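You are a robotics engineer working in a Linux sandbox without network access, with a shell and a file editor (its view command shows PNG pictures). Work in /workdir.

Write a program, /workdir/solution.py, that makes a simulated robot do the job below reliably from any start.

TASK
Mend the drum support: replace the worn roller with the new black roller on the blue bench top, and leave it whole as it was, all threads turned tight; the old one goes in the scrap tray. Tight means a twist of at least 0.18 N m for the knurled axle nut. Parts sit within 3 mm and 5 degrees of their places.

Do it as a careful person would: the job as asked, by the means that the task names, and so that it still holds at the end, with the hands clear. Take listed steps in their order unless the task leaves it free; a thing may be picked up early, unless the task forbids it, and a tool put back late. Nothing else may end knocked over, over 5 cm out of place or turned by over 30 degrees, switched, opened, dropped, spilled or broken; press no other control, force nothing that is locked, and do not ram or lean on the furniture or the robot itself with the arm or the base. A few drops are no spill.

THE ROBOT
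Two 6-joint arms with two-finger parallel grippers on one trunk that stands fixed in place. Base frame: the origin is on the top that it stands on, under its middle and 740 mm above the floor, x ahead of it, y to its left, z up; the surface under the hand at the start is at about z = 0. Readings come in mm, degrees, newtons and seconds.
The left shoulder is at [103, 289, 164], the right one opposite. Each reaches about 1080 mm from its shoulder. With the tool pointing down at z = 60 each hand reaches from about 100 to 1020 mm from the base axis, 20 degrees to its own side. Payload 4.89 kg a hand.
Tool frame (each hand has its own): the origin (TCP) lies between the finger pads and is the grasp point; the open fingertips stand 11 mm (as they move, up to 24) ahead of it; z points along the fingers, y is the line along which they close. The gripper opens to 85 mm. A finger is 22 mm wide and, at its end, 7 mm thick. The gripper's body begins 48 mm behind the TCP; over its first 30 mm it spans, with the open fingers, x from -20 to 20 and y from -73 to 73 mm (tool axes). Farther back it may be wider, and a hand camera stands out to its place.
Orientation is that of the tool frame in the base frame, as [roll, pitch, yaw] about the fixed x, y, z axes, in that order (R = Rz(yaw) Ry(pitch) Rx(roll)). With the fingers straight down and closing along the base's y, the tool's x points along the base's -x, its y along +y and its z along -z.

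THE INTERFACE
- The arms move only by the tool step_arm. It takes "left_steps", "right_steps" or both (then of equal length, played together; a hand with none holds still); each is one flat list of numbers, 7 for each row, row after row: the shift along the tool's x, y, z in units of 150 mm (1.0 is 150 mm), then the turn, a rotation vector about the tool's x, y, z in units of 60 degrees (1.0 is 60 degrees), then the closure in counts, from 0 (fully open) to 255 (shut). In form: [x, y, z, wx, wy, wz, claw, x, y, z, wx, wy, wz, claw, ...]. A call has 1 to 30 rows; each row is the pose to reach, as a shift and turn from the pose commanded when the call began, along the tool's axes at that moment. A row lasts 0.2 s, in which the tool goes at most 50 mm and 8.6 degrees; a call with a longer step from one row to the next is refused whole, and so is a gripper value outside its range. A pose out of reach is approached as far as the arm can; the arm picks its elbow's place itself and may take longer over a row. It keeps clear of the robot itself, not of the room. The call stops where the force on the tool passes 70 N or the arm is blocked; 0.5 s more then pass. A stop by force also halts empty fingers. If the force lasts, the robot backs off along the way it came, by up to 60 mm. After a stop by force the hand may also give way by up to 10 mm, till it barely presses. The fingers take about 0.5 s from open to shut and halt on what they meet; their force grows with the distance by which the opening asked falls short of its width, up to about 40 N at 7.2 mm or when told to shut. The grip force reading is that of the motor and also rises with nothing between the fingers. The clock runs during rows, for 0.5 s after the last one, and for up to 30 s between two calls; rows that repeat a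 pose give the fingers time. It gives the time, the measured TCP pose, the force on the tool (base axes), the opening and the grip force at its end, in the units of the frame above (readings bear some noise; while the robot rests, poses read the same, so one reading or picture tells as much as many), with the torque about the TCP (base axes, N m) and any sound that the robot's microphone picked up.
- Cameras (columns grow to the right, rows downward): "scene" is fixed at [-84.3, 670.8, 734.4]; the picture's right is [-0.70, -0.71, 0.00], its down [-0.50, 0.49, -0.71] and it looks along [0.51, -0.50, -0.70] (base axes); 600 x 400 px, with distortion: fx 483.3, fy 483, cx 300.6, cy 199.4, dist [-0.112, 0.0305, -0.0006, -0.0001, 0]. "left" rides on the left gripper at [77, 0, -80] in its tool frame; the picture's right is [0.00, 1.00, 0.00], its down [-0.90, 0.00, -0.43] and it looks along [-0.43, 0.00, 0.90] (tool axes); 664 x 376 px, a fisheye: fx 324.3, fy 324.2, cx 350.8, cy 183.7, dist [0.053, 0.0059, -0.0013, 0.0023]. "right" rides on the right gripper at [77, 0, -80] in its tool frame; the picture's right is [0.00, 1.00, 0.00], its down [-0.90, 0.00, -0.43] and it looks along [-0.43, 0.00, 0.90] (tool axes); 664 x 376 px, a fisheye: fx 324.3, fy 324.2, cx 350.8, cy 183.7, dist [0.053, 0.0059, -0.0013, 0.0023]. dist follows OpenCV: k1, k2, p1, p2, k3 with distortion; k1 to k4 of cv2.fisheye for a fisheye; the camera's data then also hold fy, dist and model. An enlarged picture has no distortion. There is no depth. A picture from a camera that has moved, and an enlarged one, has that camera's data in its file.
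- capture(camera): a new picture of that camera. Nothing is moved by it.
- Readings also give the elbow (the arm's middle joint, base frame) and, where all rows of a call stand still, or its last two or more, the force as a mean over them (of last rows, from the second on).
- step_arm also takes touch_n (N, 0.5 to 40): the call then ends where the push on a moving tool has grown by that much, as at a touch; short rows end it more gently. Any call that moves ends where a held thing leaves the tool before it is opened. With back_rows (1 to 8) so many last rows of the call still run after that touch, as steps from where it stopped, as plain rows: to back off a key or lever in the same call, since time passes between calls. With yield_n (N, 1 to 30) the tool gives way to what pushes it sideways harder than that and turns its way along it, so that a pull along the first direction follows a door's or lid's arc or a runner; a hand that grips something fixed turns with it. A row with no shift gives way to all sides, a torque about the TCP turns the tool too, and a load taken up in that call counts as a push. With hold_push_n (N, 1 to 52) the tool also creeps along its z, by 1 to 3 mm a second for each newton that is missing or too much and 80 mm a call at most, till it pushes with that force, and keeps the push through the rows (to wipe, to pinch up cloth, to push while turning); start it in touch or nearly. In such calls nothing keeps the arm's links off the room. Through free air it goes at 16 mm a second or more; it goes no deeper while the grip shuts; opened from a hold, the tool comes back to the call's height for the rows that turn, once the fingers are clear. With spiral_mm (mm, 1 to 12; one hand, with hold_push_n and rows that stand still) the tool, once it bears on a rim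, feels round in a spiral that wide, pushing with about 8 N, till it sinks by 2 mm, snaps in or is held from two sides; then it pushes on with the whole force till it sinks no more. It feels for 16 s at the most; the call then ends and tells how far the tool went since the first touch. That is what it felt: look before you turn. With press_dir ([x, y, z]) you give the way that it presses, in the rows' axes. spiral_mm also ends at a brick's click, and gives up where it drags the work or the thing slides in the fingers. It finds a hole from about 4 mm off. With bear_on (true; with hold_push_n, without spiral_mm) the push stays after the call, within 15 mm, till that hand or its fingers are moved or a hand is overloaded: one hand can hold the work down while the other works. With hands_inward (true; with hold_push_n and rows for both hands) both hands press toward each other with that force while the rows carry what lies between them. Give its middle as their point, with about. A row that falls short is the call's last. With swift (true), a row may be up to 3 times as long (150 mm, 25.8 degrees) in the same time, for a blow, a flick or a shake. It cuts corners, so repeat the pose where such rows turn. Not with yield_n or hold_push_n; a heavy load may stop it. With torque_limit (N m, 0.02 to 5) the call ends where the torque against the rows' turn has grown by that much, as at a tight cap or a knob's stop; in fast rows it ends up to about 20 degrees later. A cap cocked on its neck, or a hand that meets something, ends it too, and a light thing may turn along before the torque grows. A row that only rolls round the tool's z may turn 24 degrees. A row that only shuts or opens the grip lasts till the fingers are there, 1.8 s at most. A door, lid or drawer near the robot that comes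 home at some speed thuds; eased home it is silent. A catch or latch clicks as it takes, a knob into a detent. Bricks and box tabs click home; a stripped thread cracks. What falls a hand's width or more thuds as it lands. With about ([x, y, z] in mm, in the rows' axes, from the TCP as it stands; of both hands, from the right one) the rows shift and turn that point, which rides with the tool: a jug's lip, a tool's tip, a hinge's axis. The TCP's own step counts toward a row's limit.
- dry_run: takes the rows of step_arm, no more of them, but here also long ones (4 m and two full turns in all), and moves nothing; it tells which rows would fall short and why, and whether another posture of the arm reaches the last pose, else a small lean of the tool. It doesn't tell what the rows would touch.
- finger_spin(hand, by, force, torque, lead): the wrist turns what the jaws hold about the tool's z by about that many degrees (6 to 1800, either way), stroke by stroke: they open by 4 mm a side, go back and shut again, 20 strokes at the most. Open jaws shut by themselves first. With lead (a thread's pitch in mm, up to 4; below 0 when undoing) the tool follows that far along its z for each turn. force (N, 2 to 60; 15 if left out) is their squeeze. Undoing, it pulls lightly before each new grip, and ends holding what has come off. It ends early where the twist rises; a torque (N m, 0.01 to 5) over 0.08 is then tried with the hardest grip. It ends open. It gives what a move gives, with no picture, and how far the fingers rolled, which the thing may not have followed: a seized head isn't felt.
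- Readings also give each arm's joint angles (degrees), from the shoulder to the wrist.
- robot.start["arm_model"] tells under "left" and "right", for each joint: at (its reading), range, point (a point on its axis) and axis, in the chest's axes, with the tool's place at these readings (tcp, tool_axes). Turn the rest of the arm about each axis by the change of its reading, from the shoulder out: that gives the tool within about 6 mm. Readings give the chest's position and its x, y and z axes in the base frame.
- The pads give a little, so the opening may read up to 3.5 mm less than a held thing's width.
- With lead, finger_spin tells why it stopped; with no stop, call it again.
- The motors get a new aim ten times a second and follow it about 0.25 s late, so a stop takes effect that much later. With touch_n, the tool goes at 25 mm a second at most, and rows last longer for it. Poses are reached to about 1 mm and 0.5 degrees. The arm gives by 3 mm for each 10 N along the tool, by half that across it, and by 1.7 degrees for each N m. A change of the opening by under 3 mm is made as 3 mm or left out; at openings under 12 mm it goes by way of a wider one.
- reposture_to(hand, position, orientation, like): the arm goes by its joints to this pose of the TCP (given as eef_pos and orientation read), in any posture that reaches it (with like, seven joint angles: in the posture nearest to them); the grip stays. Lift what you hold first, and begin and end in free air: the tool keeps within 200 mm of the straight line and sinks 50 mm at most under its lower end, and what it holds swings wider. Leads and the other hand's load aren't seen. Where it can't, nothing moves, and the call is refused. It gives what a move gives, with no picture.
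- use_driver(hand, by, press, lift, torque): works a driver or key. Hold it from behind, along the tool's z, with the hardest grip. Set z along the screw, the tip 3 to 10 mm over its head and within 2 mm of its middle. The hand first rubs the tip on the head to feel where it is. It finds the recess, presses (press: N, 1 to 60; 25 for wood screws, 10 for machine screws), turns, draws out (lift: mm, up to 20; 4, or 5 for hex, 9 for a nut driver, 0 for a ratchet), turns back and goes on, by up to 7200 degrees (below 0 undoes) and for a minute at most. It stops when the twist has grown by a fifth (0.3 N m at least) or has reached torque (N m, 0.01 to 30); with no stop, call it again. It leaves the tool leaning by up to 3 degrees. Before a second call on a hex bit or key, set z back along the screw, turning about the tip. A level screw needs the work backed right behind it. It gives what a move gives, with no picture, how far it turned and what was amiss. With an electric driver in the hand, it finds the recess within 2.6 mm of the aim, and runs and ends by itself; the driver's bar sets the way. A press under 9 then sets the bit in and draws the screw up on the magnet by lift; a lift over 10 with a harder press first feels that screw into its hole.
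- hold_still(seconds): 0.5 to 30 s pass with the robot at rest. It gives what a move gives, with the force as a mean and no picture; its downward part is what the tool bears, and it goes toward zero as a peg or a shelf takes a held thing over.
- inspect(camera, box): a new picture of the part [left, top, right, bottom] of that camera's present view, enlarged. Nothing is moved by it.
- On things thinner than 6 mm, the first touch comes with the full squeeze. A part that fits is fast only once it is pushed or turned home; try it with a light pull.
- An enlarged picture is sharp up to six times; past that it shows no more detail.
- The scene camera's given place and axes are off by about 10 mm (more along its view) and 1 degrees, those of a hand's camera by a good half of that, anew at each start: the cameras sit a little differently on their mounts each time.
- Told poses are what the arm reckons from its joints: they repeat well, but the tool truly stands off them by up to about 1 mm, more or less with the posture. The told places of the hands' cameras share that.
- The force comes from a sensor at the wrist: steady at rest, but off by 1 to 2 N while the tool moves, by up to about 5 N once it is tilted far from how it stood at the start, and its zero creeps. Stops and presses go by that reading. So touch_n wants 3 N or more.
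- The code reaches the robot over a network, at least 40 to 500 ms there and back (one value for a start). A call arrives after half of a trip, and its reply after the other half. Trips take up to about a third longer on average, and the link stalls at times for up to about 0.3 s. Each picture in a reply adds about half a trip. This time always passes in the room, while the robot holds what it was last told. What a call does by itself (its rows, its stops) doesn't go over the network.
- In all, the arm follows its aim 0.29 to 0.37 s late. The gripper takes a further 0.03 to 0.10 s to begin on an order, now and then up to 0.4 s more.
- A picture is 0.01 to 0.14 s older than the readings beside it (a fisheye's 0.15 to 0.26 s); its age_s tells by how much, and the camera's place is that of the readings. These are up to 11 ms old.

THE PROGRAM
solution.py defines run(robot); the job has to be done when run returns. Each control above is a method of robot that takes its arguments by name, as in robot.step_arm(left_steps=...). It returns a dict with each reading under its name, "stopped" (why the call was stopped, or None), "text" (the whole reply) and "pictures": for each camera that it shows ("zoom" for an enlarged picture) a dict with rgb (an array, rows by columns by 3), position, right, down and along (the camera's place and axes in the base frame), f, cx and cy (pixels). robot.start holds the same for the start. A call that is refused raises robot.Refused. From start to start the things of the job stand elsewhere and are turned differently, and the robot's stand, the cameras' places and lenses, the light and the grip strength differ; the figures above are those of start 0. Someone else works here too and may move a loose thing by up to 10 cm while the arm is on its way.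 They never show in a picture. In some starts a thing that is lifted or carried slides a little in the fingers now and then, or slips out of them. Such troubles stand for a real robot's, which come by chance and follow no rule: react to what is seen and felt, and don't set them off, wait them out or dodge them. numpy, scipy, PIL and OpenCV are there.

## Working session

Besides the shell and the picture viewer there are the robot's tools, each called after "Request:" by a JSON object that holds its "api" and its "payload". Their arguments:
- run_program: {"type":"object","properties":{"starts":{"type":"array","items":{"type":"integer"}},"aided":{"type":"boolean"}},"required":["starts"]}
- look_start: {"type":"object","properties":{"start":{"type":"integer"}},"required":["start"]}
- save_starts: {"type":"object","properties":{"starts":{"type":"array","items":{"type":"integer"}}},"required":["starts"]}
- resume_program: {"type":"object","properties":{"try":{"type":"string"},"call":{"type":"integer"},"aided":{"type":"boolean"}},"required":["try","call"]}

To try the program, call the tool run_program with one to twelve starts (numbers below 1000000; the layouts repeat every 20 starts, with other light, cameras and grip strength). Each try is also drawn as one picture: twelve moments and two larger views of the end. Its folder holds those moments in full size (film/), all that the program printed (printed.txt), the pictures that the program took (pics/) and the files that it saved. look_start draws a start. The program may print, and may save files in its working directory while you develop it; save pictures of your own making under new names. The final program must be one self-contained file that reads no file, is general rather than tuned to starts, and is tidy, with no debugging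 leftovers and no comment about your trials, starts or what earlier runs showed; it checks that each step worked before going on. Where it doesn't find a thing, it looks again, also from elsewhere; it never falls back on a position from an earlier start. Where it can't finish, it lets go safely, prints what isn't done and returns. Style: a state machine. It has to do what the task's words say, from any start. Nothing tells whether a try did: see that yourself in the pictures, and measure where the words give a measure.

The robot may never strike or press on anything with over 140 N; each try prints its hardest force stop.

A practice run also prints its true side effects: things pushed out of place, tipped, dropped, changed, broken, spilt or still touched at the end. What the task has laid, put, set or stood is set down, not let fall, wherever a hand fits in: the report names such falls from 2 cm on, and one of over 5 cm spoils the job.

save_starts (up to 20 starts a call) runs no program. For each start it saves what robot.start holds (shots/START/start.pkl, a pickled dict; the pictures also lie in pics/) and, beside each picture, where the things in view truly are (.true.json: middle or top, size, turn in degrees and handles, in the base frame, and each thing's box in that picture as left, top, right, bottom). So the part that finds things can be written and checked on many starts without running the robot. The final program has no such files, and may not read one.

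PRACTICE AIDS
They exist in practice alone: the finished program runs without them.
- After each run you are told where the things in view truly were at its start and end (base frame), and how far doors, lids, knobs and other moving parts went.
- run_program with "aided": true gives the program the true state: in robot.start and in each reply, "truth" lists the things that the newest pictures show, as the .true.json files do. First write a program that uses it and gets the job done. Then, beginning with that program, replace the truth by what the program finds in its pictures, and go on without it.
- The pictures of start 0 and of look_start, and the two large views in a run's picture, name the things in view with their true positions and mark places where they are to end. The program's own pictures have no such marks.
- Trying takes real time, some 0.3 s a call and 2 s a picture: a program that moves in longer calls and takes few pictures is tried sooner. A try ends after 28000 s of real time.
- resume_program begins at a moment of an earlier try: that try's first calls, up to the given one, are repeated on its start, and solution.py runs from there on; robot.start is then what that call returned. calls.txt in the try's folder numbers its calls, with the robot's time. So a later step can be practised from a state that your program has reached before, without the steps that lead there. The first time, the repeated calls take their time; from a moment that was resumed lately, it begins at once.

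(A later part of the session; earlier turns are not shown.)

```bash
cd /workdir/dev; cat p1_vision.py
```

```text
# ---------------------------------------------------------------- geometry

UP = np.array([0.0, 0.0, 1.0])


def spin(degrees):
    """Rotation about the vertical."""
    c, s = math.cos(math.radians(degrees)), math.sin(math.radians(degrees))
    return np.array([[c, -s, 0], [s, c, 0], [0, 0, 1.0]])


def lean(degrees):
    """Rotation about y: it tips the vertical toward +x."""
    c, s = math.cos(math.radians(degrees)), math.sin(math.radians(degrees))
    return np.array([[c, 0, s], [0, 1.0, 0], [-s, 0, c]])


def turn(vector):
    """Rotation from a rotation vector in degrees."""
    return cv2.Rodrigues(np.radians(np.asarray(vector, float)))[0]


def at(place, z):
    return np.array([place[0], place[1], z], float)


def unit(vector):
    return vector / np.linalg.norm(vector)


def apart(a, b):
    """Distance on the bench."""
    return math.hypot(a[0] - b[0], a[1] - b[1])


def heading(vector):
    return math.degrees(math.atan2(vector[1], vector[0]))


def wrap(degrees):
    return (degrees + 180) % 360 - 180


def circle(radius, z, count, middle=(0, 0)):
    """Points and tangents of a level circle."""
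    a = (np.arange(count) + 0.5) * 2 * np.pi / count
    points = np.c_[middle[0] + radius * np.cos(a), middle[1] + radius * np.sin(a), np.full(count, z)]
    return points, np.c_[-np.sin(a), np.cos(a), np.zeros(count)]


def segment(a, b, count):
    """Points and tangents of a straight edge."""
    a, b = np.array(a, float), np.array(b, float)
    return np.linspace(a, b, count), np.tile(unit(b - a), (count, 1))


def lattice(xs, ys):
    return np.array([(x, y) for x in xs for y in ys], float)


def joined(curves):
    return np.vstack([c[0] for c in curves]), np.vstack([c[1] for c in curves])


class Pose(namedtuple('Pose', 'place yaw tilt')):
    """A place with axes whose y is level. Their z runs up a part or the tool; the hand's camera is at -x."""

    @property
    def axes(self):
        return spin(self.yaw) @ lean(self.tilt)

    def slant(self, yaw):
        """How far it leans toward that heading; what lies across the heading counts as leaning fully."""
        x, y, z = spin(yaw).T @ self.axes[:, 2]
        return self.tilt if abs(y) > 0.7 else math.degrees(math.atan2(x, z))

    def shifted(self, shift):
        return Pose(self.place + shift, self.yaw, self.tilt)

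    def raised(self, rise):
        return self.shifted(rise * UP)

    def at_height(self, z):
        return self.raised(z - self.place[2])

    def toward(self, goal, step, degrees=8):
        """Evenly spaced poses up to goal."""
        turning = abs(goal.yaw - self.yaw) + abs(goal.tilt - self.tilt)
        count = max(1, math.ceil(np.linalg.norm(goal.place - self.place) / step), math.ceil(turning / degrees))
        return [Pose(*(a + (b - a) * k / count for a, b in zip(self, goal))) for k in range(1, count + 1)]


# ---------------------------------------------------------------- the things of the job

class Part:
    """A turned part, described about its middle with its axis along z."""

    def __init__(self, name, profile, bore, seat, depth, closed=False):
        self.name, self.bore, self.closed = name, bore, closed
        self.radius, self.height = np.max(profile, 0)
        self.profile = np.array(profile) - (0, self.height / 2)     # corners (radius, z) from the bottom up
        self.seat = seat                        # height of its middle when it sits on the axle
        self.depth = depth                      # how far its middle lies ahead of the TCP when it is held
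        self.opening = 2 * self.radius + 14     # of the fingers that come to take it
        self.symmetric = np.array_equal(self.profile, self.profile[::-1] * (1, -1))

    def lowest(self, tilt):
        """How far it reaches below its middle when it leans by tilt."""
        x, _, z = lean(tilt) @ UP
        return (self.profile @ (abs(x), -z)).max()

    def resting(self, place, floor=0.0, yaw=0, tilt=0):
        return Pose(at(place, floor + self.lowest(tilt)), yaw, tilt)

    def folded(self, tilt):
        """The least lean that looks the same as tilt."""
        return wrap(2 * tilt) / 2 if self.symmetric else wrap(tilt)

    def outline(self, eye):
        """Points and tangents of the edges that show from eye, which is given in the part's own axes."""
        radii, levels = self.profile.T
        curves = [circle(radius, z, 72) for radius, z in self.profile] + [circle(self.bore, levels[0], 36)]
        if not self.closed:
            curves.append(circle(self.bore, levels[-1], 36))
        distance = math.hypot(eye[0], eye[1])
        for (radius, low), (upper, high) in zip(self.profile, self.profile[1:]):
            if radius == upper and distance > 1.05 * radius:
                count = int(11 * (high - low) / radius * distance / np.linalg.norm(eye))
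                for side in (-1, 1):
                    foot = spin(heading(eye) + side * math.degrees(math.acos(radius / distance))) @ (radius, 0, 0)
                    curves.append(segment(at(foot, low), at(foot, high), count))
        points, tangents = joined(curves)
        rays = (eye - points) / np.linalg.norm(eye - points, axis=1, keepdims=True)
        way = points + np.geomspace(0.3, 30, 12)[:, None, None] * rays
        solid = np.interp(way[..., 2], levels + 1e-6 * np.arange(len(levels)), radii, 0, 0)
        seen = (np.hypot(way[..., 0], way[..., 1]) > solid - 0.02).all(0)
        return points[seen], tangents[seen]


ROLLER = [(19, 0), (19, 1), (28, 1), (28, 25), (19, 25), (19, 26)]
CAP = Part('fluff cap', [(9, 0), (9, 14.25), (7.05, 17.5)], 4.1, 79.2, 17.5, closed=True)
NUT = Part('knurled nut', [(9.3, 0), (9.3, 4), (14.7, 4), (14.7, 15)], 4.3, 59.9, 19.0)
RING = Part('keeper ring', [(16, 0), (16, 9)], 4.3, 48.0, 20.5)
WORN = Part('worn roller', ROLLER, 6.3, 29.0, 13.0)
NEW = Part('new roller', ROLLER, 6.3, 29.0, 13.0)


class Pinched:
    """A part between the fingers, whose pads spoil the edges beside them."""

    def __init__(self, part):
        self.part = part

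    def outline(self, eye):
        points, tangents = self.part.outline(eye)
        free = np.abs(points[:, 1]) < 0.8 * self.part.radius
        return points[free], tangents[free]


class Plate:
    """The bracket's plate about the worn roller's axle, with x toward the flange; end is the side of its near end."""
    SPAN, END, HALF, TOP = 160.0, 59.9, 34.9, 7.0
    HOLE_X, HOLE_Y, HOLE_R = 18.0, 47.1, 4.15

    def __init__(self, end=1):
        self.end = end

    def outline(self, _):
        holes = [circle(self.HOLE_R, self.TOP, 28, (x, self.HOLE_Y)) for x in (-self.HOLE_X, self.HOLE_X)]
        front = segment((-self.HALF, -70, self.TOP), (-self.HALF, self.END - 2, self.TOP), 40)
        across = segment((2 - self.HALF, self.END, self.TOP), (self.HALF - 6, self.END, self.TOP), 24)
        return [curve * (1, self.end, 1) for curve in joined(holes + [front, across])]


# ---------------------------------------------------------------- pictures

def camera_axes(picture):
    return np.array([picture['right'], picture['down'], picture['along']], float).T


class View:
    """An undistorted picture with its camera; mount is the camera's shift and turn from where it is told to be."""

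    def __init__(self, picture, mount):
        self.rgb = cv2.GaussianBlur(picture['rgb'].astype(np.float32), (0, 0), 0.8)
        self.lens = np.array([[picture['f'], 0, picture['cx']], [0, picture['f'], picture['cy']], [0, 0, 1.0]])
        self.told_eye = np.array(picture['position'], float)
        self.told_axes = camera_axes(picture)
        self.eye, self.axes = self.mounted(mount)

    def mounted(self, mount):
        return self.told_eye + self.told_axes @ mount[:3], self.told_axes @ turn(mount[3:])

    def sight(self, place, axes, mount=None):
        """The projection and the camera's place in the frame of a thing at place."""
        eye, own = (self.eye, self.axes) if mount is None else self.mounted(mount)
        return self.lens @ own.T @ axes, axes.T @ (eye - place)

    def pixel(self, points):
        return project((self.lens @ self.axes.T, self.eye), points)

    def onto(self, pixels, z):
        """Where the rays through pixels meet the level z."""
        pixels = np.asarray(pixels, float)
        rays = np.concatenate([pixels, np.ones(pixels.shape[:-1] + (1,))], -1) @ (self.axes @ np.linalg.inv(self.lens)).T
        return self.eye + rays * ((z - self.eye[2]) / np.minimum(rays[..., 2:], -1e-3))

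    def patches(self, part):
        """The places on the bench where it shows a patch of about a part's size that stands out in hue or light."""
        logs = np.log(self.rgb + 10)
        finder = cv2.MSER_create(6, 40, 20000, 0.3)
        for image in (128 + 70 * (logs[..., 2] - logs[..., 0]), 70 * logs.mean(2) - 150):
            for region in finder.detectRegions(np.uint8(image.clip(0, 255)))[0]:
                rim = self.onto(cv2.convexHull(region)[:, 0], part.height / 2)
                middle, sides, _ = cv2.minAreaRect(np.float32(rim[:, :2]))
                if 1.6 < max(sides) / part.radius < 3.3 and min(sides) > 0.8 * min(part.height, 2 * part.radius):
                    yield at(middle, part.height / 2)

    @cached_property
    def kinds(self):
        """For each kind of colour a map: 1 where the picture has it, else -1."""
        r, g, b = np.moveaxis(np.log(self.rgb + 10), 2, 0)
        blue = b - r > 0.12
        light = self.rgb.mean(2) / (np.percentile(self.rgb.mean(2)[blue], 60) if blue.any() else 90)
        red = r - g > 0.8
        yellow = (g - b > 0.72) & (r - g < 0.45)
        brown = (r - g > 0.21) & ~(red | yellow | blue)
        plain = ~(blue | red | yellow | brown)
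        masks = dict(blue=blue, red=red, yellow=yellow, brown=brown, pale=plain & (light > 0.95),
                     grey=plain & (light > 0.25) & (light < 0.95), dark=(plain & (light < 0.6)) | (light < 0.2))
        return {kind: 2 * mask.astype(np.float32) - 1 for kind, mask in masks.items()}

    @cached_property
    def grain(self):
        """The way that edges run, as a doubled angle: two maps that vanish where there is no edge."""
        soft = cv2.GaussianBlur(self.rgb, (0, 0), 1.7)
        gx, gy = cv2.Sobel(soft, -1, 1, 0, scale=0.125), cv2.Sobel(soft, -1, 0, 1, scale=0.125)
        xx, yy, xy = (gx * gx).sum(2), (gy * gy).sum(2), (gx * gy).sum(2)
        total = xx + yy + (0.035 * (soft.mean(2) + 25)) ** 2
        return (xx - yy) / total, 2 * xy / total


def project(sight, points):
    q = (np.asarray(points, float) - sight[1]) @ sight[0].T
    return q[..., :2] / np.maximum(q[..., 2:], 1e-3)


def sample(image, pixels):
    """Bilinear values at pixels, zero outside the picture."""
    flat = np.clip(pixels.reshape(-1, 2), -9, 9999).astype(np.float32)
    grid = np.resize(flat, (len(flat) // 1000 + 1, 1000, 2))
    values = cv2.remap(image, grid, None, cv2.INTER_LINEAR).reshape((-1,) + image.shape[2:])
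    return values[:len(flat)].reshape(pixels.shape[:-1] + image.shape[2:])


def evidence(views, kind, points):
    """From -1 to 1: whether the pictures show that colour at points ("not blue": any other); 0 if they can't tell."""
    sign = -1 if kind.startswith('not ') else 1
    total, seen = 0, 0
    for view in views:
        pixels = view.pixel(points)
        shown = sample(np.ones_like(view.kinds['dark']), pixels)
        total, seen = total + shown * sample(view.kinds[kind.split()[-1]], pixels), seen + shown
    return sign * total / np.maximum(seen, 1)


def scan(views, probes, middle, reach, step, yaws=(0,)):
    """The place within reach of middle, the turn and the score (up to 1) at which probes suit the pictures best."""
    count = int(reach / step)
    margin = int(max(np.linalg.norm(points, axis=1).max() for _, _, points in probes) / step) + 1
    ticks = step * np.arange(-count - margin, count + margin + 1)
    x, y = np.meshgrid(middle[0] + ticks, middle[1] + ticks, indexing='ij')
    layers = [cv2.GaussianBlur(evidence(views, kind, np.dstack([x, y, 0 * x + z])).astype(np.float32), (0, 0), 0.7)
              for kind, z, _ in probes]
    size = 2 * count + 1
    scores = np.zeros((len(yaws), size, size), np.float32)
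    for score, yaw in zip(scores, yaws):
        for layer, (_, _, points) in zip(layers, probes):
            for i, j in np.round(points @ spin(yaw)[:2, :2].T / step).astype(int) + margin:
                score += layer[i:i + size, j:j + size] / len(points) / len(probes)
    best = np.array(np.unravel_index(scores.argmax(), scores.shape))
    top = np.argwhere(scores > scores.max() - 0.02)
    k, i, j = top[(np.abs(top - best) <= 4).all(1)].mean(0)
    return at(middle, 0) + step * np.array([i - count, j - count, 0]), np.interp(k, range(len(yaws)), yaws), scores.max()


def drawn(shape, sight, most=1000):
    """A shape's edge points with their pixels and normals in the picture."""
    points, tangents = (each[::1 + len(each) // most] for each in shape.outline(sight[1]))
    pixels = project(sight, points)
    along = project(sight, points + 0.05 * tangents) - pixels
    along /= np.linalg.norm(along, axis=1, keepdims=True) + 1e-9
    return points, pixels, along[:, ::-1] * (1, -1)


def agreement(view, pixels, normals):
    """For each row of pixels, how well the picture's edges run there as the normals say; 1 at best."""
    nx, ny = normals.T
    return (sample(view.grain[0], pixels) @ (nx * nx - ny * ny) + sample(view.grain[1], pixels) @ (2 * nx * ny)) / len(nx)


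def best_shift(view, shape, sight, reach):
    """The shift in pixels, within reach, that lays a shape's outline best on the picture's edges."""
    _, pixels, normals = drawn(shape, sight, 140)
    shifts = lattice(*[np.arange(-reach, reach + 1, 2)] * 2)
    return shifts[agreement(view, pixels + shifts[:, None], normals).argmax()]


def best_place(views, part, pose, shifts):
    """The best of the places, shifted so from pose, at which to lay a part's outline on the pictures, and its score."""
    scores = 0
    for view in views:
        sight = view.sight(pose.place, pose.axes)
        points, _, normals = drawn(part, sight, 70)
        scores = scores + agreement(view, project(sight, points + (shifts @ pose.axes)[:, None]), normals)
    return pose.shifted(shifts[scores.argmax()]), scores.max() / len(views)


def edges_near(view, pixels, normals, reach):
    """The strongest edge along each normal: its offset in pixels and a weight from 0 to 1."""
    offsets = np.arange(-reach - 1.5, reach + 1.6, 0.5)
    lines = pixels[:, None] + offsets[None, :, None] * normals[:, None]
    inside = ((lines > 1) & (lines < np.array(view.rgb.shape[1::-1]) - 2)).all((1, 2))
    rgb = sample(view.rgb, lines)
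    slope = np.linalg.norm(rgb[:, 4:] - rgb[:, :-4], axis=2) / 2
    contrast = slope / (rgb[:, 2:-2].mean(2) + 25)
    peak = (slope[:, 1:-1] >= slope[:, :-2]) & (slope[:, 1:-1] > slope[:, 2:])
    merit = peak * np.sqrt(contrast[:, 1:-1]) * np.exp(-0.5 * (offsets[3:-3] / reach) ** 2)
    row, k = np.arange(len(pixels)), merit.argmax(1) + 1
    a, b, c = slope[row, k - 1], slope[row, k], slope[row, k + 1]
    offset = offsets[k + 2] + 0.5 * np.clip((a - c) / np.minimum(2 * (a - 2 * b + c), -1e-6), -0.5, 0.5)
    return offset, np.clip((contrast[row, k] - 0.04) / 0.08, 0, 1) * inside * peak[row, k - 1]


def fit(start, spread, items, sights, shifts=None, reaches=(10, 7, 4, 3, 2.5)):
    """Adjust parameters until the outlines lie on the pictures' edges.

    items holds (view, shape) pairs and sights(parameters) their projections; spread says how far each parameter
    may be from start; shifts are first guesses in pixels. Returns the parameters and, for each item, the share of
    its outline that was found.
    """
    start, spread = np.array(start, float), np.array(spread, float)
    x = start.copy()
    for stage, reach in enumerate(((0,) if shifts is not None else ()) + tuple(reaches)):
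        marks = []
        for k, ((view, shape), sight) in enumerate(zip(items, sights(x))):
            points, pixels, normals = drawn(shape, sight)
            offset, weight = edges_near(view, pixels, normals, reach) if reach else (normals @ shifts[k], 0 * pixels[:, 0] + 1)
            marks.append((points, normals, np.sum(pixels * normals, 1) + offset, weight))
        weight = np.concatenate([m[3] for m in marks])

        def misfit(y):
            return np.concatenate([np.sum(project(s, m[0]) * m[1], 1) - m[2] for s, m in zip(sights(y), marks)])

        for _ in range(4):
            r = misfit(x)
            slopes = np.array([misfit(x + 0.01 * d) - r for d in np.eye(len(x))]).T / 0.01
            w = weight / (1 + (r / (0.4 * reach)) ** 2) ** 2 if reach else 0.1 * weight
            x -= np.linalg.solve(slopes.T * w @ slopes + np.diag(4 / spread ** 2), slopes.T * w @ r + 4 * (x - start) / spread ** 2)
    found = (np.abs(misfit(x)) < 2) * np.minimum(1, 3 * weight)
    return x, [part.mean() for part in np.split(found, np.cumsum([len(m[0]) for m in marks])[:-1])]


def refine(views, shape, pose, spread, reach=0):
    """The pose near the given one that suits the pictures, and the share of the outline found in the best two.

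    spread says how far it may shift along the pose's axes and turn about their x and y; reach, how many pixels off
    the outline may be at first.
    """
    def moved(x):
        return pose.place + pose.axes @ x[:3], pose.axes @ turn((*x[3:], 0))

    def sights(x):
        return [view.sight(*moved(x)) for view in views]

    shifts = [best_shift(view, shape, view.sight(pose.place, pose.axes), reach) for view in views] if reach else None
    x, shares = fit(np.zeros(5), np.maximum(spread, 0.03), [(view, shape) for view in views], sights, shifts)
    place, axes = moved(x)
    return Pose(place, heading(axes[:, 2]), math.degrees(math.acos(min(axes[2, 2], 1)))), np.mean(sorted(shares)[-2:])


def locate(views, part, floors):
    """The ways in which a part may rest on one of the points in floors, each with a score from 0 to 1."""
    middle = at(floors.mean(0), 0)
    attitudes = [(0, 0), (0, 180)] + [(yaw, 90) for yaw in range(0, 360, 15)]
    attitudes += itertools.product(range(0, 360, 45), (20, 55, 125, 160))
    guesses = [best_place(views, part, part.resting(middle, 0, yaw, tilt), floors - middle)
               for yaw, tilt in attitudes if tilt <= 90 or not part.symmetric]
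    for guess, _ in guesses[:2] + sorted(guesses[2:], key=lambda found: -found[1])[:10]:
        rest, share = refine(views, part, guess, (6, 6, 6, 15, 15))
        beneath = floors[np.linalg.norm((floors - rest.place)[:, :2], axis=1) < 1.2 * part.radius, 2]
        gap = np.abs(beneath - rest.place[2] + part.lowest(rest.tilt)).min(initial=99)
        yield rest, share - 0.06 * max(0, gap - 1.2)


# ---------------------------------------------------------------- colour patterns: (kind, height, points) about a thing's middle

def round_about(radius, count=12):
    return circle(radius, 0, count)[0][:, :2]


def frame(x, y):
    return np.vstack([lattice((-x, x), np.linspace(-y, y, 6)), lattice(np.linspace(-x, x, 6), (-y, y))])


BRACKET_PATTERN = [
    ('pale', 8, lattice((-27, 0, 27), (-132, -30, 0, 30, 132))),
    ('not blue', 8, frame(30, 135)),
    ('blue', 8, np.vstack([lattice((-44, 48), (-130, -30, 0, 30, 130)), lattice((-20, 0, 20), (-148, 148))]))]
TRAY_PATTERN = [('red', 28, frame(64, 49)), ('red', 28, frame(30, 20)), ('not red', 28, frame(78, 63))]
TRAY_SIDES_PATTERN = [('red', 28, frame(64, 49)), ('not red', 28, frame(78, 63))]
SEATED_CAP_PATTERN = [('yellow', 86, round_about(4)), ('not yellow', 82, round_about(14))]
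LEAFLET_PATTERN = [
    ('blue', 0, lattice((-8,), np.linspace(-200, 200, 21))),
    ('pale', 8, lattice((6,), np.linspace(-200, 200, 21))),
    ('not blue', 40, lattice((29,), (-202, -190, 190, 202))),
    ('not pale', 15, lattice((11,), (-240, -222, 222, 240)))]
NEW_PATTERN = [('pale', 26, round_about(12)), ('dark', 26, round_about(24)), ('blue', 13, round_about(44))]
```

```bash
cd /workdir/dev; cat p2_hand.py
```

```text
# ---------------------------------------------------------------- the hand and the room that it needs

HOVER = 140.0           # height of the TCP for looking and carrying


class Trouble(Exception):
    """A step did not work out as meant."""


class HeldUp(Trouble):
    """A free move was stopped."""


class GiveUp(Exception):
    """The job cannot be finished."""


class Block:
    """An upright obstacle: a rectangle widened by radius, with a top that may slope along its x."""

    def __init__(self, place, top, radius=0.0, half=(0, 0), yaw=0.0, slope=0.0):
        self.place, self.top, self.radius, self.half, self.yaw, self.slope = at(place, 0), top, radius, half, yaw, slope

    def beside(self, points):
        own = (points - self.place) @ spin(self.yaw)
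        return np.linalg.norm(np.maximum(np.abs(own[:, :2]) - self.half, 0), axis=1) - self.radius

    def distance(self, points):
        own = (points - self.place) @ spin(self.yaw)
        above = (own[:, 2] - self.top - self.slope * own[:, 0]) / math.hypot(1, self.slope)
        return np.maximum(self.beside(points), above)


def walls(views):
    """Blocks that rise where the blue bench top ends, ahead and to the right."""
    xs, ys = np.arange(0, 1000, 10), np.arange(-1000, 1000, 10)
    ground = np.dstack([*np.meshgrid(xs, ys, indexing='ij'), np.zeros((len(xs), len(ys)))])
    blue = np.any([evidence([view], 'blue', ground) > 0.5 for view in views], 0)
    blue = cv2.morphologyEx(np.uint8(blue), cv2.MORPH_OPEN, np.ones((3, 3)))
    far, right = xs[blue.any(1)].max(initial=500), ys[blue.any(0)].min(initial=-450)
    return [Block(place, 2000, half=(1000, 1000)) for place in ((far + 1000, 0), (0, right - 1000))]


def fingertip(gap):
    """How far the fingertips stand ahead of the TCP."""
    return np.interp(gap, (18, 30, 56, 85), (24.4, 23.6, 19.9, 11.0))


def hull(gap):
    """Points on the gripper and its camera, in a pose's axes."""
    tip, half, wide = -fingertip(gap), gap / 2, np.interp(gap, (30, 85), (66, 74))
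    boxes = [((-97, -37), (-14, 14), (80, 114)), ((30, 53), (-25, 25), (80, 120)), ((-38, 38), (-38, 38), (92, 190))]
    for side in (-1, 1):
        boxes += [((-11, 11), (side * half, side * (half + 7)), (tip, tip + 7)),
                  ((-12, 12), (side * half, side * (half + 14)), (tip + 7, 15)),
                  ((-18, 18), (side * half, side * (half + 14 + wide) / 2), (15, 33)),
                  ((-20, 20), (side * 15, side * wide), (33, 92))]
    return np.vstack([list(itertools.product(*(np.linspace(a, b, 2 + int(abs(b - a) / 22)) for a, b in box)))
                      for box in boxes])


class Hand:
    """One arm with its gripper and camera."""
    FLIP = np.diag([-1.0, 1.0, -1.0])       # from a pose's axes to the tool's
    WRIST_RANGE = 165.0
    SHOULDER, UPPER_ARM, FOREARM = 164.0, 425.0, 392.0

    def __init__(self, robot, side):
        self.robot, self.side, self.sign = robot, side, 1 if side == 'left' else -1
        self.foot = np.array(robot.start['arm_model'][side]['point'][0], float)
        self.lens = robot.start['pictures'][side]
        self.reading, self.opening, self.width = robot.start, 85.0, None
        self.axes = self.read_axes()
        self.eye = self.axes.T @ (np.array(self.lens['position']) - self.place)
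        self.eye_axes = self.axes.T @ camera_axes(self.lens)

    def read(self, name):
        return np.array(self.reading[f'{self.side}_{name}'], float)

    def read_axes(self):
        return Rotation.from_euler('xyz', self.read('orientation'), degrees=True).as_matrix() @ self.FLIP

    @property
    def place(self):
        return self.read('eef_pos')

    @property
    def gap(self):
        return float(self.read('finger_gap'))

    @property
    def pose(self):
        """The measured place with the commanded turn; its yaw counts whole turns of the wrist."""
        rough = self.swing(self.place) + self.sign * self.read('joint angles')[6]
        yaw = rough + wrap(heading(self.axes[:, 1]) - 90 - rough)
        x, _, z = spin(yaw).T @ self.axes[:, 2]
        return Pose(self.place, yaw, math.degrees(math.atan2(x, z)))

    def swing(self, place):
        """The heading of the arm's plane with the wrist over place: the middle of the hand's range of yaw."""
        return heading(place - self.foot) + self.sign * math.degrees(math.asin(134 / max(apart(place, self.foot), 135)))

    def arm(self, pose):
        """Points along the wrist's housings and the forearm, from the middle of the wrist to the elbow."""
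        centre = pose.place + 242 * pose.axes[:, 2]
        across = self.sign * spin(self.swing(centre))[:, 1]
        second = centre - 100 * self.sign * unit(np.cross(across, pose.axes[:, 2]))
        first = second + 128 * across
        shoulder = at(self.foot, self.SHOULDER)
        span, along = np.linalg.norm(first - shoulder), unit(first - shoulder)
        ahead = (self.UPPER_ARM ** 2 - self.FOREARM ** 2 + span ** 2) / (2 * span)
        rise = math.sqrt(max(0, self.UPPER_ARM ** 2 - ahead ** 2))
        elbow = shoulder + ahead * along + rise * self.sign * np.cross(along, across)
        return np.vstack([centre, np.linspace(second, first + 30 * across, 5), np.linspace(first, elbow, 10)])

    def clearance(self, poses, gap, blocks):
        """The least distance from the hand and arm, at these poses, to those blocks that the hand comes down to."""
        def placed(own):
            return np.vstack([pose.place + own @ pose.axes.T for pose in poses])

        points, arm = placed(hull(gap)), np.vstack([self.arm(pose) for pose in poses])
        level = min(points[:, 2].min() - 1, HOVER / 2)
        if self.width:
            points = np.vstack([points, placed(circle(self.width / 2, -29, 12)[0])])
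        return min([999] + [min(block.distance(points).min(), block.distance(arm).min() - 45)
                            for block in blocks if block.top > level])

    def rows(self, poses):
        tool = self.axes @ self.FLIP
        return [[*tool.T @ (pose.place - self.place) / 150,
                 *Rotation.from_matrix(tool.T @ pose.axes @ self.FLIP).as_rotvec(degrees=True) / 60] for pose in poses]

    def steps(self, rows):
        claw = 255 * max(0, 85 - self.opening) / 85
        return {f'{self.side}_steps': [float(value) for row in rows for value in (*row, claw)]}

    def reaches(self, goals, step=50):
        """Whether the arm can go through these poses, one after the other; it is tried every step mm."""
        poses = [pose for a, b in zip([self.pose] + goals, goals) for pose in a.toward(b, step, min(step / 2, 90))]
        rows = self.rows(poses[::-math.ceil(len(poses) / 30)][::-1])
        return 'short' not in self.robot.dry_run(**self.steps(rows))['text']

    def play(self, rows, **options):
        """One call of step_arm; returns whether it was stopped."""
        self.reading = self.robot.step_arm(**self.steps(rows), **options)
        dbg_call(self, rows, options)  #dbg
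        self.axes = self.axes @ self.FLIP @ turn(60 * np.array(rows[-1][3:])) @ self.FLIP
        if Rotation.from_matrix(self.axes.T @ self.read_axes()).magnitude() > math.radians(1.2):
            self.axes = self.read_axes()
        if self.width and self.gap < self.width - 3.5:
            self.width = None
            raise Trouble('it slipped out of the fingers')
        if 'short by' in self.reading['text'] or (self.reading['stopped'] and not options):
            raise HeldUp('the arm was held up on its way')
        return bool(self.reading['stopped'])

    def move(self, goal, step=36.0, **options):
        """Go straight to goal, step mm a row; returns whether a touch ended it."""
        poses = self.pose.toward(goal, step)
        count = math.ceil(len(poses) / 22)
        for k in range(count):
            some = poses[k * len(poses) // count:(k + 1) * len(poses) // count]
            if self.play(self.rows(some + some[-1:]), **options):
                return True
        return False

    def roll(self, degrees, rise=0.0, **options):
        """Turn about the tool, anticlockwise from above, while rising; returns whether it was stopped."""
        count = max(1, math.ceil(abs(degrees) / 23))
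        return self.play([[0, 0, -rise * k / count / 150, 0, 0, -degrees * k / count / 60]
                          for k in range(1, count + 1)], **options)

    def stay(self, count=1, **options):
        return self.play([[0] * 6] * count, **options)

    def open(self, gap):
        self.opening, self.width = gap, None
        self.stay()

    def grip(self, width):
        """Shut the fingers; returns whether they hold something of that width."""
        self.opening = 0.0
        self.stay()
        if abs(self.gap - width) < 2.5:
            self.width = self.gap
        return self.width is not None

    def look(self, half, point=None):
        """An undistorted picture, half radians to each side of point or of the camera's axis."""
        middle = np.array([self.lens['cx'], self.lens['cy']])
        if point is not None:
            x, y, z = self.eye_axes.T @ (self.axes.T @ (point - self.place) - self.eye)
            middle = middle + self.lens['f'] * np.array([math.atan2(x, z), math.atan2(y, z)])
        size = self.lens['rgb'].shape[1::-1]
        box = np.clip([middle - half * self.lens['f'], middle + half * self.lens['f']], 0, size)
        picture = self.robot.inspect(camera=self.side, box=[int(v) for v in box.ravel()])['pictures']['zoom']
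        # The camera's place is reckoned from the TCP's, so that what it sees is in the frame that the hand moves in.
        return {**picture, 'position': self.place + camera_axes(picture) @ self.eye_axes.T @ self.eye}
```

```bash
cd /workdir/dev; sed -n 1,420p p3_job.py
```

```text
# ---------------------------------------------------------------- the job

AXLE_TIP = 80.0
TRAY_FLOOR = 4.0
PITCH, THREAD_TURNS = 1.25, 6.0
STROKE = 2 * Hand.WRIST_RANGE
TIGHT = 0.32            # N m
WIDE, CLOSE = 0.8, 0.43
WAITING = Pose(np.array([300.0, -200.0, 650.0]), 0, 0)
VANTAGES = [Pose(np.array(place, float), yaw, tilt) for place, yaw, tilt in (
    ((350, 190, 380), 0, 12), ((360, -30, 360), 0, 12), ((480, 300, 380), 0, 12), ((470, -170, 340), 0, 0),
    ((330, 330, 330), 0, 20), ((400, 100, 360), -90, 12), ((400, 0, 340), 80, 0), ((560, 50, 400), 0, 25))]
YAWS = range(-240, 181, 15)
STEEPEST = 45           # tilt of the hand over the bench
MENDED = [NEW, RING, NUT, CAP]
MOST_VISITS = 14        # to one state for one part

Spot = namedtuple('Spot', 'place yaw')


class Grip(namedtuple('Grip', 'offset pitch')):
    """A held part's middle and lean, in the hand's axes."""

    @property
    def plain(self):
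        return abs(self.pitch) < 6 and abs(self.offset[0]) < 3.5

    @property
    def slant(self):
        """The most upright of the part's stable leans that the hand can give it over the bench."""
        return math.copysign(90, self.pitch) * math.ceil((abs(self.pitch) - STEEPEST - 1) / 90)


class Job:
    def __init__(self, robot):
        self.hand, self.other = Hand(robot, 'left'), Hand(robot, 'right')
        self.troubles = (Trouble, robot.Refused)
        self.mount, self.calibrated = np.zeros(6), False
        self.overview = []                      # the wide pictures of the last survey
        self.plate = self.axle = self.tray = self.leaflet = None
        self.walls = []
        self.barred = []                        # poses on the way to which the arm was held up
        self.stack = [WORN, RING, NUT, CAP]     # what is on the axle, from the bottom up
        self.fastened = set()                   # of these, what has been turned tight or pressed home
        self.loose = {}                         # how the parts on the bench rest
        self.scrapped = False
        self.part = None                        # the part being worked on
        self.grip = None                        # how it is held
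        self.last_seen = None                   # where to begin looking for it, while it is missing
        self.visits = Counter()

    def run(self):
        state = self.prepare
        try:
            while state:
                self.visits[state.__name__, self.part] += state != self.choose
                if self.visits[state.__name__, self.part] > MOST_VISITS:
                    raise GiveUp(f'no headway in the step "{state.__name__}"')
                dbg('==', state.__name__, self.part and self.part.name, self.hand.reading['time'])  #dbg
                try:
                    state = state()
                except self.troubles as trouble:
                    print(f'{self.part.name if self.part else "Setting up"}: {trouble}.')
                    state = self.recover
        except GiveUp as reason:
            self.give_up(reason)

    # ------------------------------------------------------------ seeing

    def view(self, half, point=None):
        return View(self.hand.look(half, point), self.mount)

    def take_stock(self):
        """Find the things of the job in the overview; returns the names of those that have never shown."""
        views = [View(picture, self.mount) for picture in self.overview]

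        def best(pattern, step, yaws=(0,)):
            return max((scan([view], pattern, (320, 40), 480, step, yaws) for view in views), key=lambda found: found[2])

        missing, self.walls = [], walls(views)
        place, yaw, score = best(BRACKET_PATTERN, 4, np.arange(-60, 61, 3))
        dbg('bracket', place, yaw, score)  #dbg
        if score > 0.72:
            ends = {end: place + spin(yaw) @ (0, end * Plate.SPAN / 2, 0) for end in (-1, 1)}
            self.plate = self.plate or Plate(max(ends, key=lambda end: evidence(
                views, 'brown', circle(24, 42, 24, ends[end])[0]).mean()))
            self.axle = Spot(ends[self.plate.end], yaw)
        else:
            missing.append('drum support')
        place, yaw, score = scan(views, LEAFLET_PATTERN, (450, 50), 380, 4, np.arange(-40, 41, 2))
        dbg('leaflet', place, yaw, score)  #dbg
        if score > 0.5:
            self.leaflet = Spot(place, yaw)
        place, yaw, score = best(TRAY_PATTERN, 4, np.arange(-90, 90, 5))
        dbg('tray', place, yaw, score)  #dbg
        if score > (0.55 if self.tray else 0.75):
            self.tray = Spot(place, yaw)
        elif not self.scrapped:
            missing.append('scrap tray')
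        if not self.calibrated:
            place, _, score = best(NEW_PATTERN, 3)
            dbg('new roller', place, score)  #dbg
            if score > 0.7:
                self.loose[NEW] = NEW.resting(place)
            else:
                missing.append(NEW.name)
        return missing

    def find_plate(self, view):
        """Measure anew where the axle stands, from the bracket's plate about it."""
        def sights(x):
            return [view.sight(at(x, 0), spin(x[2]))]

        start = [*self.axle.place[:2], self.axle.yaw]
        shift = best_shift(view, self.plate, sights(start)[0], 60)
        x, (share,) = fit(start, (15, 15, 4), [(view, self.plate)], sights, [shift], (7, 4, 3, 2.5))
        dbg('plate', x, share)  #dbg
        if share < 0.4:
            raise Trouble('the bracket is not where it was')
        self.axle = Spot(at(x, 0), x[2])

    def find_standing(self, rest):
        """Look at the part where it should stand; returns how it does."""
        found, share = refine([self.view(CLOSE, rest.place)], self.part, rest, (8, 8, 0, 0, 0), 50)
        dbg('standing', self.part.name, rest.place, found.place, share)  #dbg
        if share < 0.55:
            raise Trouble('it does not show at its place')
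        return Pose(at(found.place, rest.place[2]), 0, 0)

    def find_on_axle(self):
        """Go over the axle and look; returns the height of the part's middle on it, or None."""
        part, views = self.part, [self.over_axle()]
        rises = np.arange(-2, AXLE_TIP + part.height / 2 + 2 - part.seat)[:, None] * UP
        rough, _ = best_place(views, part, Pose(at(self.axle.place, part.seat), 0, 0), rises)
        found, share = refine(views, part, rough, (0.5, 0.5, 3, 0, 0))
        dbg('on axle', part.name, found.place - at(self.axle.place, part.seat), share)  #dbg
        return found.place[2] if share > 0.5 else None

    def find_grip(self, view):
        """How the held part sits in the fingers, or None. The cap is too small for its distance to be seen well."""
        part, pose = self.part, self.hand.pose
        held = Pose(pose.place + pose.axes @ self.grip.offset, pose.yaw, pose.tilt + self.grip.pitch)
        found, share = refine([view], Pinched(part), held, (6, 1, 0 if part is CAP else 3, 0, 8), 50)
        grip = Grip(pose.axes.T @ (found.place - pose.place), found.slant(pose.yaw) - pose.tilt)
        dbg('grip', part.name, *grip, share, 'was', *self.grip, 'vs axle', (found.place - self.axle.place)[:2])  #dbg
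        as_taken = apart(grip.offset, self.grip.offset) < 1.5 and abs(grip.pitch - self.grip.pitch) < 3
        return grip if share > (0.35 if as_taken else 0.65) else None

    def examine(self, place):
        """Look at a place from three sides; returns how the part rests there, or None."""
        part, blocks, views, poses = self.part, self.blocks(), [], []
        self.hand.opening = 85.0
        for _ in range(3):
            pose = self.hover_for([Pose(at(place, HOVER), yaw, tilt) for yaw in YAWS for tilt in (0, -20, 20, -35, 35)
                                   if all(abs(wrap(yaw - old.yaw)) >= 75 for old in poses)], 12)
            if not pose:
                break
            poses.append(pose)
            views.append(self.view(CLOSE, at(place, 10)))
        for shift in ((0, -70, 0), (0, 70, 0), (-70, 0, 0), (60, 0, 0)):
            if 0 < len(views) < 3 and self.travel(poses[-1].shifted(spin(poses[-1].yaw) @ shift)):
                views.append(self.view(CLOSE, at(place, 10)))
        if len(views) < 2:
            return None
        floors = np.array([at(place[:2] + shift, 0) for shift in lattice(*[np.arange(-45, 46, 1.5)] * 2)])
        floors[:, 2] = np.max([(block.beside(floors) <= 0) * block.top for block in blocks], 0)
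        dbg_keep(self, views, place, floors)  #dbg
        found = [(rest, score) for rest, score in locate(views, part, floors[floors[:, 2] < 45])
                 if apart(rest.place, place) < 35 and min(block.distance(rest.place[None]) for block in blocks) > 2]
        rest, score = max(found, key=lambda each: each[1], default=(None, 0))
        dbg('located', rest, score)  #dbg
        if score < 0.63:
            return None
        tilt = part.folded(rest.tilt)
        yaw, tilt = rest.yaw + 180 * (tilt < 0), abs(tilt)
        if abs(tilt - 90 * round(tilt / 90)) < 8:
            tilt = 90 * round(tilt / 90)
        floor = rest.place[2] - part.lowest(tilt)
        return part.resting(rest.place, floor * (floor > 2.5), yaw, tilt)

    def strays(self, view):
        """Where the view shows something of the part's size lying about that is none of the known things."""
        part, blocks = self.part, self.blocks()
        for place in view.patches(part):
            ray, around = np.linspace(view.eye, place, 80), circle(part.radius + 12, 0, 24, place)[0]
            known = any(block.distance(ray).min() < 0.5 for block in blocks if block.top > Plate.TOP)
            bench = (evidence([view], 'blue', around) > 0) | np.any([block.beside(around) <= 0 for block in blocks], 0)
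            solid = evidence([view], 'not blue', circle(0.6 * part.radius, place[2], 12, place)[0]).mean() > 0
            if solid and bench.mean() > 0.6 and not known:
                yield place

    def leads(self):
        """Places where the missing part may be, the likeliest first; the hand goes round to look for more."""
        place, yaw = self.axle
        if apart(self.last_seen, place) < 30:
            yield place
        views = (self.view(WIDE) for vantage in [Pose(at(self.last_seen + (60, 0, 0), 330), 0, 12)] + VANTAGES
                 if self.travel(vantage))
        for count, view in enumerate(views):
            strays = sorted(self.strays(view), key=lambda stray: apart(stray, self.last_seen))
            dbg('patches', *['%.0f,%.0f' % tuple(p[:2]) for p in strays[:8]])  #dbg
            yield from strays
            if count == 1:
                yield from (self.last_seen, place)
        yield from (place + spin(yaw) @ (0, self.plate.end * y, 0) for y in (50, -55, -105, -210))

    # ------------------------------------------------------------ finding the way

    def blocks(self):
        """All that the hand has to keep clear of, but for the part being worked on."""
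        blocks = [Block(rest.place, rest.place[2] + part.lowest(180 - rest.tilt), part.radius + 3 * (rest.tilt > 0))
                  for part, rest in self.loose.items() if part is not self.part] + self.walls
        if self.leaflet:
            place, yaw = self.leaflet
            blocks += [Block(place + spin(yaw) @ (75, 0, 0), 135, half=(79, 214), yaw=yaw, slope=1.73),
                       Block(place + spin(yaw) @ (175, 0, 0), 267, half=(22, 214), yaw=yaw)]
        if self.tray:
            place, yaw = self.tray
            blocks.append(Block(place, TRAY_FLOOR, half=(68, 53), yaw=yaw))
            for middle, half in (((68, 0), (3, 55)), ((0, 53), (70, 3))):
                blocks += [Block(place + side * spin(yaw) @ at(middle, 0), 29, half=half, yaw=yaw) for side in (-1, 1)]
        if self.axle:
            place, yaw = self.axle
            span = spin(yaw) @ (0, -self.plate.end * Plate.SPAN, 0)
            blocks += [Block(place + span / 2, Plate.TOP, half=(Plate.HALF, 140), yaw=yaw),
                       Block(place + span / 2 + spin(yaw) @ (36, 0, 0), 20, half=(3, 140), yaw=yaw)]
            for axle, stack in ((place, self.stack), (place + span, MENDED)):
                blocks += [Block(axle, AXLE_TIP, 6)] + [Block(axle, part.seat + part.height / 2, part.radius) for part in stack]
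        return blocks

    def routes(self, goal):
        """Ways to goal that keep clear of everything, the plainest first."""
        hand, here, blocks = self.hand, self.hand.pose, self.blocks()
        gap = max(hand.opening, hand.gap)
        margin = min(10, hand.clearance([here.at_height(max(here.place[2], HOVER))], gap, blocks) - 1)
        for rise in (0, 70, 140, 210):
            z = max(here.place[2], goal.place[2], HOVER - 2) + rise
            a, b = here.at_height(z), goal.at_height(z)
            ways = [[a, b]] + [[a, Pose(via, a.yaw, a.tilt), Pose(via, b.yaw, b.tilt), b]
                               for via in (b.place, a.place, at(VANTAGES[0].place, z))]
            if rise == 0 and here.place[2] > HOVER - 5:
                ways[0] = []
            for way in ways:
                stops = [here] + way + [goal]
                legs = [(p, q) for p, q in zip(stops, stops[1:]) if len(p.toward(q, 3, 1)) > 1 or q is goal]
                poses = [pose for p, q in legs for pose in p.toward(q, 25, 15) if pose.place[2] > HOVER - 5]
                if hand.clearance(poses + [goal], gap, blocks) > margin:
                    yield [q for _, q in legs]

    def travel(self, goal, then=()):
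        """Go to goal if there is a way, and the poses in then are in reach from it; returns whether it went."""
        if any(len(goal.toward(old, 50, 25)) == 1 for old in self.barred):
            return False
        for route in itertools.islice(self.routes(goal), 8):
            if self.hand.reaches(route + list(then)):
                try:
                    for pose in route:
                        self.hand.move(pose)
                except HeldUp:
                    self.barred.append(goal)
                    raise
                return True
        return False

    def ranked(self, poses):
        """Those of the poses that leave room for the open fingers, the most comfortable first."""
        hand, blocks, costs = self.hand, self.blocks(), {}
        for k, pose in enumerate(poses):
            wrist = hand.arm(pose)[0]
            if abs(pose.yaw - hand.swing(wrist)) < hand.WRIST_RANGE and apart(wrist, hand.foot) > 250:
                way = [pose, pose.raised(15), pose.raised(40), pose.at_height(HOVER)]
                room = hand.clearance(way, self.part.opening if hand.width else hand.opening, blocks)
                cramped = 12 * max(0, 14 - room) + 3 * max(0, 275 - apart(wrist, hand.foot))
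                if room > 2:
                    costs[k] = abs(pose.yaw) / 2 + cramped + 3 * abs(pose.tilt) + 150 * (abs(pose.tilt) > 5)
        return [poses[k] for k in sorted(costs, key=costs.get)]

    def in_reach(self, poses, limit):
        """The best of the poses, as far as they have room and are in reach."""
        return (pose for pose in self.ranked(poses)[:limit] if self.hand.reaches([pose.at_height(250), pose], 400))

    def hover_for(self, poses, limit=40):
        """Go to hover over the best of the poses that can be had, and return it; None if there is none."""
        for pose in self.in_reach(poses, limit):
            if self.travel(pose.at_height(HOVER), [pose]):
                dbg('hover for', *pose)  #dbg
                return pose
        return None

    def over_axle(self):
        """Hover over the axle and look at it."""
        yaw = self.axle.yaw
        if not any(self.travel(Pose(at(self.axle.place, HOVER), yaw + aside, 0)) for aside in (0, -30, 30)):
            raise Trouble('the axle is out of reach')
        view = self.view(CLOSE, at(self.axle.place, 75))
        self.find_plate(view)
        return view

    def free_spots(self):
        """Bare places on the bench, the nearest to the axle first, but none that the camera sees behind it."""
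        views = [View(picture, self.mount) for picture in self.overview]
        shifts = lattice(*[np.arange(-300, 301, 20)] * 2)
        shifts = shifts[(shifts[:, 0] < 0) | (np.abs(shifts[:, 1]) > 70)]
        spots = np.array([self.axle.place + spin(self.axle.yaw) @ at(shift, 0) for shift in shifts])
        spots = spots[np.min([block.beside(spots) for block in self.blocks()], 0) > self.part.radius + 38]
        for spot in sorted(spots, key=lambda spot: apart(spot, self.axle.place)):
            bare = evidence(views, 'blue', np.vstack([circle(radius, 0, 12, spot)[0] for radius in (15, 40)])).mean()
            if bare > 0.8 and apart(spot, self.hand.foot) > 280 and apart(spot, (0, 0)) > 160:
                yield spot

    # ------------------------------------------------------------ taking hold and letting go

    def grip_on(self, rest, pose):
        """The grip that a hand at pose gets on the resting part."""
        return Grip(pose.axes.T @ (rest.place - pose.place), self.part.folded(rest.slant(pose.yaw) - pose.tilt))

    def holding(self, rest, yaw, tilt, aside=0):
        """The pose that takes the resting part, with the fingers off its floor both now and when it is set down."""
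        part, pose = self.part, Pose(rest.place, yaw, tilt)
        grip, own = self.grip_on(rest, pose), hull(2 * part.radius)
        offset = np.array([aside, 0, 5 * (rest.tilt > 20) - part.depth])
        for up, least in ((lean(-tilt) @ UP, 1.5 - part.lowest(rest.tilt)),
                          (lean(grip.pitch - grip.slant) @ UP, -0.5 - part.lowest(grip.slant))):
            offset -= up * max(0, least - ((own - offset) @ up).min())
        return pose.shifted(-pose.axes @ offset)

    def grasps(self, rest):
        """Lists of poses that take the resting part: first those that set it most upright, then any that move it."""
        tilts = [0, -15, 15, -25, 25, -35, 35] + [-STEEPEST, STEEPEST] * (rest.tilt > 0)
        yaws = rest.yaw + np.arange(-360, 361, 180) if 20 < rest.tilt < 160 else YAWS
        ways = list(itertools.product(yaws, tilts))
        slants = [abs(self.grip_on(rest, Pose(rest.place, *way)).slant) for way in ways]
        yield [self.holding(rest, *way) for way, slant in zip(ways, slants) if slant == min(slants)]
        if rest.tilt == 90:
            ways += itertools.product(np.add.outer(yaws, (90, 78, 102, 12, -12)).ravel(), (0, -35, 35))
        for asides in ((0, -4.5, 4.5), (-8, 8)):
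            yield [self.holding(rest, *way, aside) for way in ways for aside in asides]

    def carrying(self, middle, yaw, slant=0):
        """The pose that has the held part's middle there, and the part upright but for slant."""
        pose = Pose(middle, yaw, slant - self.grip.pitch)
        return pose.shifted(-pose.axes @ self.grip.offset)

    def lower(self, goal):
        """Feel the way down to goal with nothing expected in between; the last stretch corrects the aim."""
        for pose in (goal.raised(8), goal):
            if self.hand.move(pose, touch_n=5):
                raise Trouble('the hand met something on its way down')

    def take(self, pose, rest):
        """Go down round the resting part and grip it."""
        self.lower(pose)
        by_its_ends = abs(pose.axes[:, 1] @ rest.axes[:, 2]) > 0.7
        if not self.hand.grip(self.part.height if by_its_ends else 2 * self.part.radius):
            raise Trouble('the fingers did not find it')
        self.grip = self.grip_on(rest, Pose(self.hand.place, pose.yaw, pose.tilt))

    def take_on_axle(self, end=None):
        """Grip the topmost part on the axle; with end, the wrist starts at that end of its range."""
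        part, hand = self.part, self.hand
        hand.opening = part.opening
        height = self.find_on_axle()
        if height is None:
            self.stack.pop()
            raise Trouble('it does not show on the axle')
        rest = Pose(at(self.axle.place, part.seat if abs(height - part.seat) < 1 else height), 0, 0)
        if end:
            hand.roll(hand.swing(hand.place) + end * hand.WRIST_RANGE - hand.pose.yaw)
        self.take(Pose(rest.place + part.depth * UP, hand.pose.yaw, 0), rest)

    def regrip(self, end):
        """Take the nut anew with the wrist at one end of its range."""
        hand = self.hand
        hand.open(NUT.opening)
        hand.roll(hand.swing(hand.place) + end * hand.WRIST_RANGE - hand.pose.yaw)
        if not hand.grip(2 * NUT.radius):
            raise Trouble('the fingers did not find it')

    def set_down(self, pose):
        """Lower the held part till it stands, let go and rise; returns whether it stood just at pose."""
        hand = self.hand
        if hand.move(pose.raised(24), touch_n=5):
            raise Trouble('the hand met something on its way down')
        if not hand.move(pose.raised(-6), 1.5, touch_n=3):
            raise Trouble('it met nothing to stand on')
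        dbg('set down', hand.place - pose.place)  #dbg
        early = hand.place[2] - pose.place[2]
        hand.open(self.part.opening)
        hand.move(hand.pose.at_height(HOVER), 25)
        return abs(early) < 3

    # ------------------------------------------------------------ states: getting ready

    def prepare(self):
        for hand in (self.other, self.hand):
            hand.move(Pose(at(hand.place, 400), 0, 0))
        self.other.move(WAITING)
        return self.survey

    def survey(self):
        """Look over the bench, from more places as long as something is missing."""
        self.overview, missing = [], ['bench']
        for vantage in VANTAGES:
            if self.travel(vantage):
                self.overview.append(self.hand.look(WIDE))
                missing = self.take_stock() if len(self.overview) > 1 else missing
            if not missing:
                return self.choose if self.calibrated else self.calibrate
        raise GiveUp('could not find the ' + ' and the '.join(missing))

    def calibrate(self):
        """Learn how the camera sits on the hand, from views of the worn roller's cap and plate from several sides."""
        place, yaw = self.axle
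        views = []
        for pose in [Pose(at(place + spin(yaw) @ (0, -45, 0), 215), yaw, 0)] + [
                Pose(at(place, HOVER), yaw + aside, 0) for aside in (-100, 70, 0)]:
            if self.travel(pose):
                views.append(self.view(CLOSE, at(place, 60)))
```

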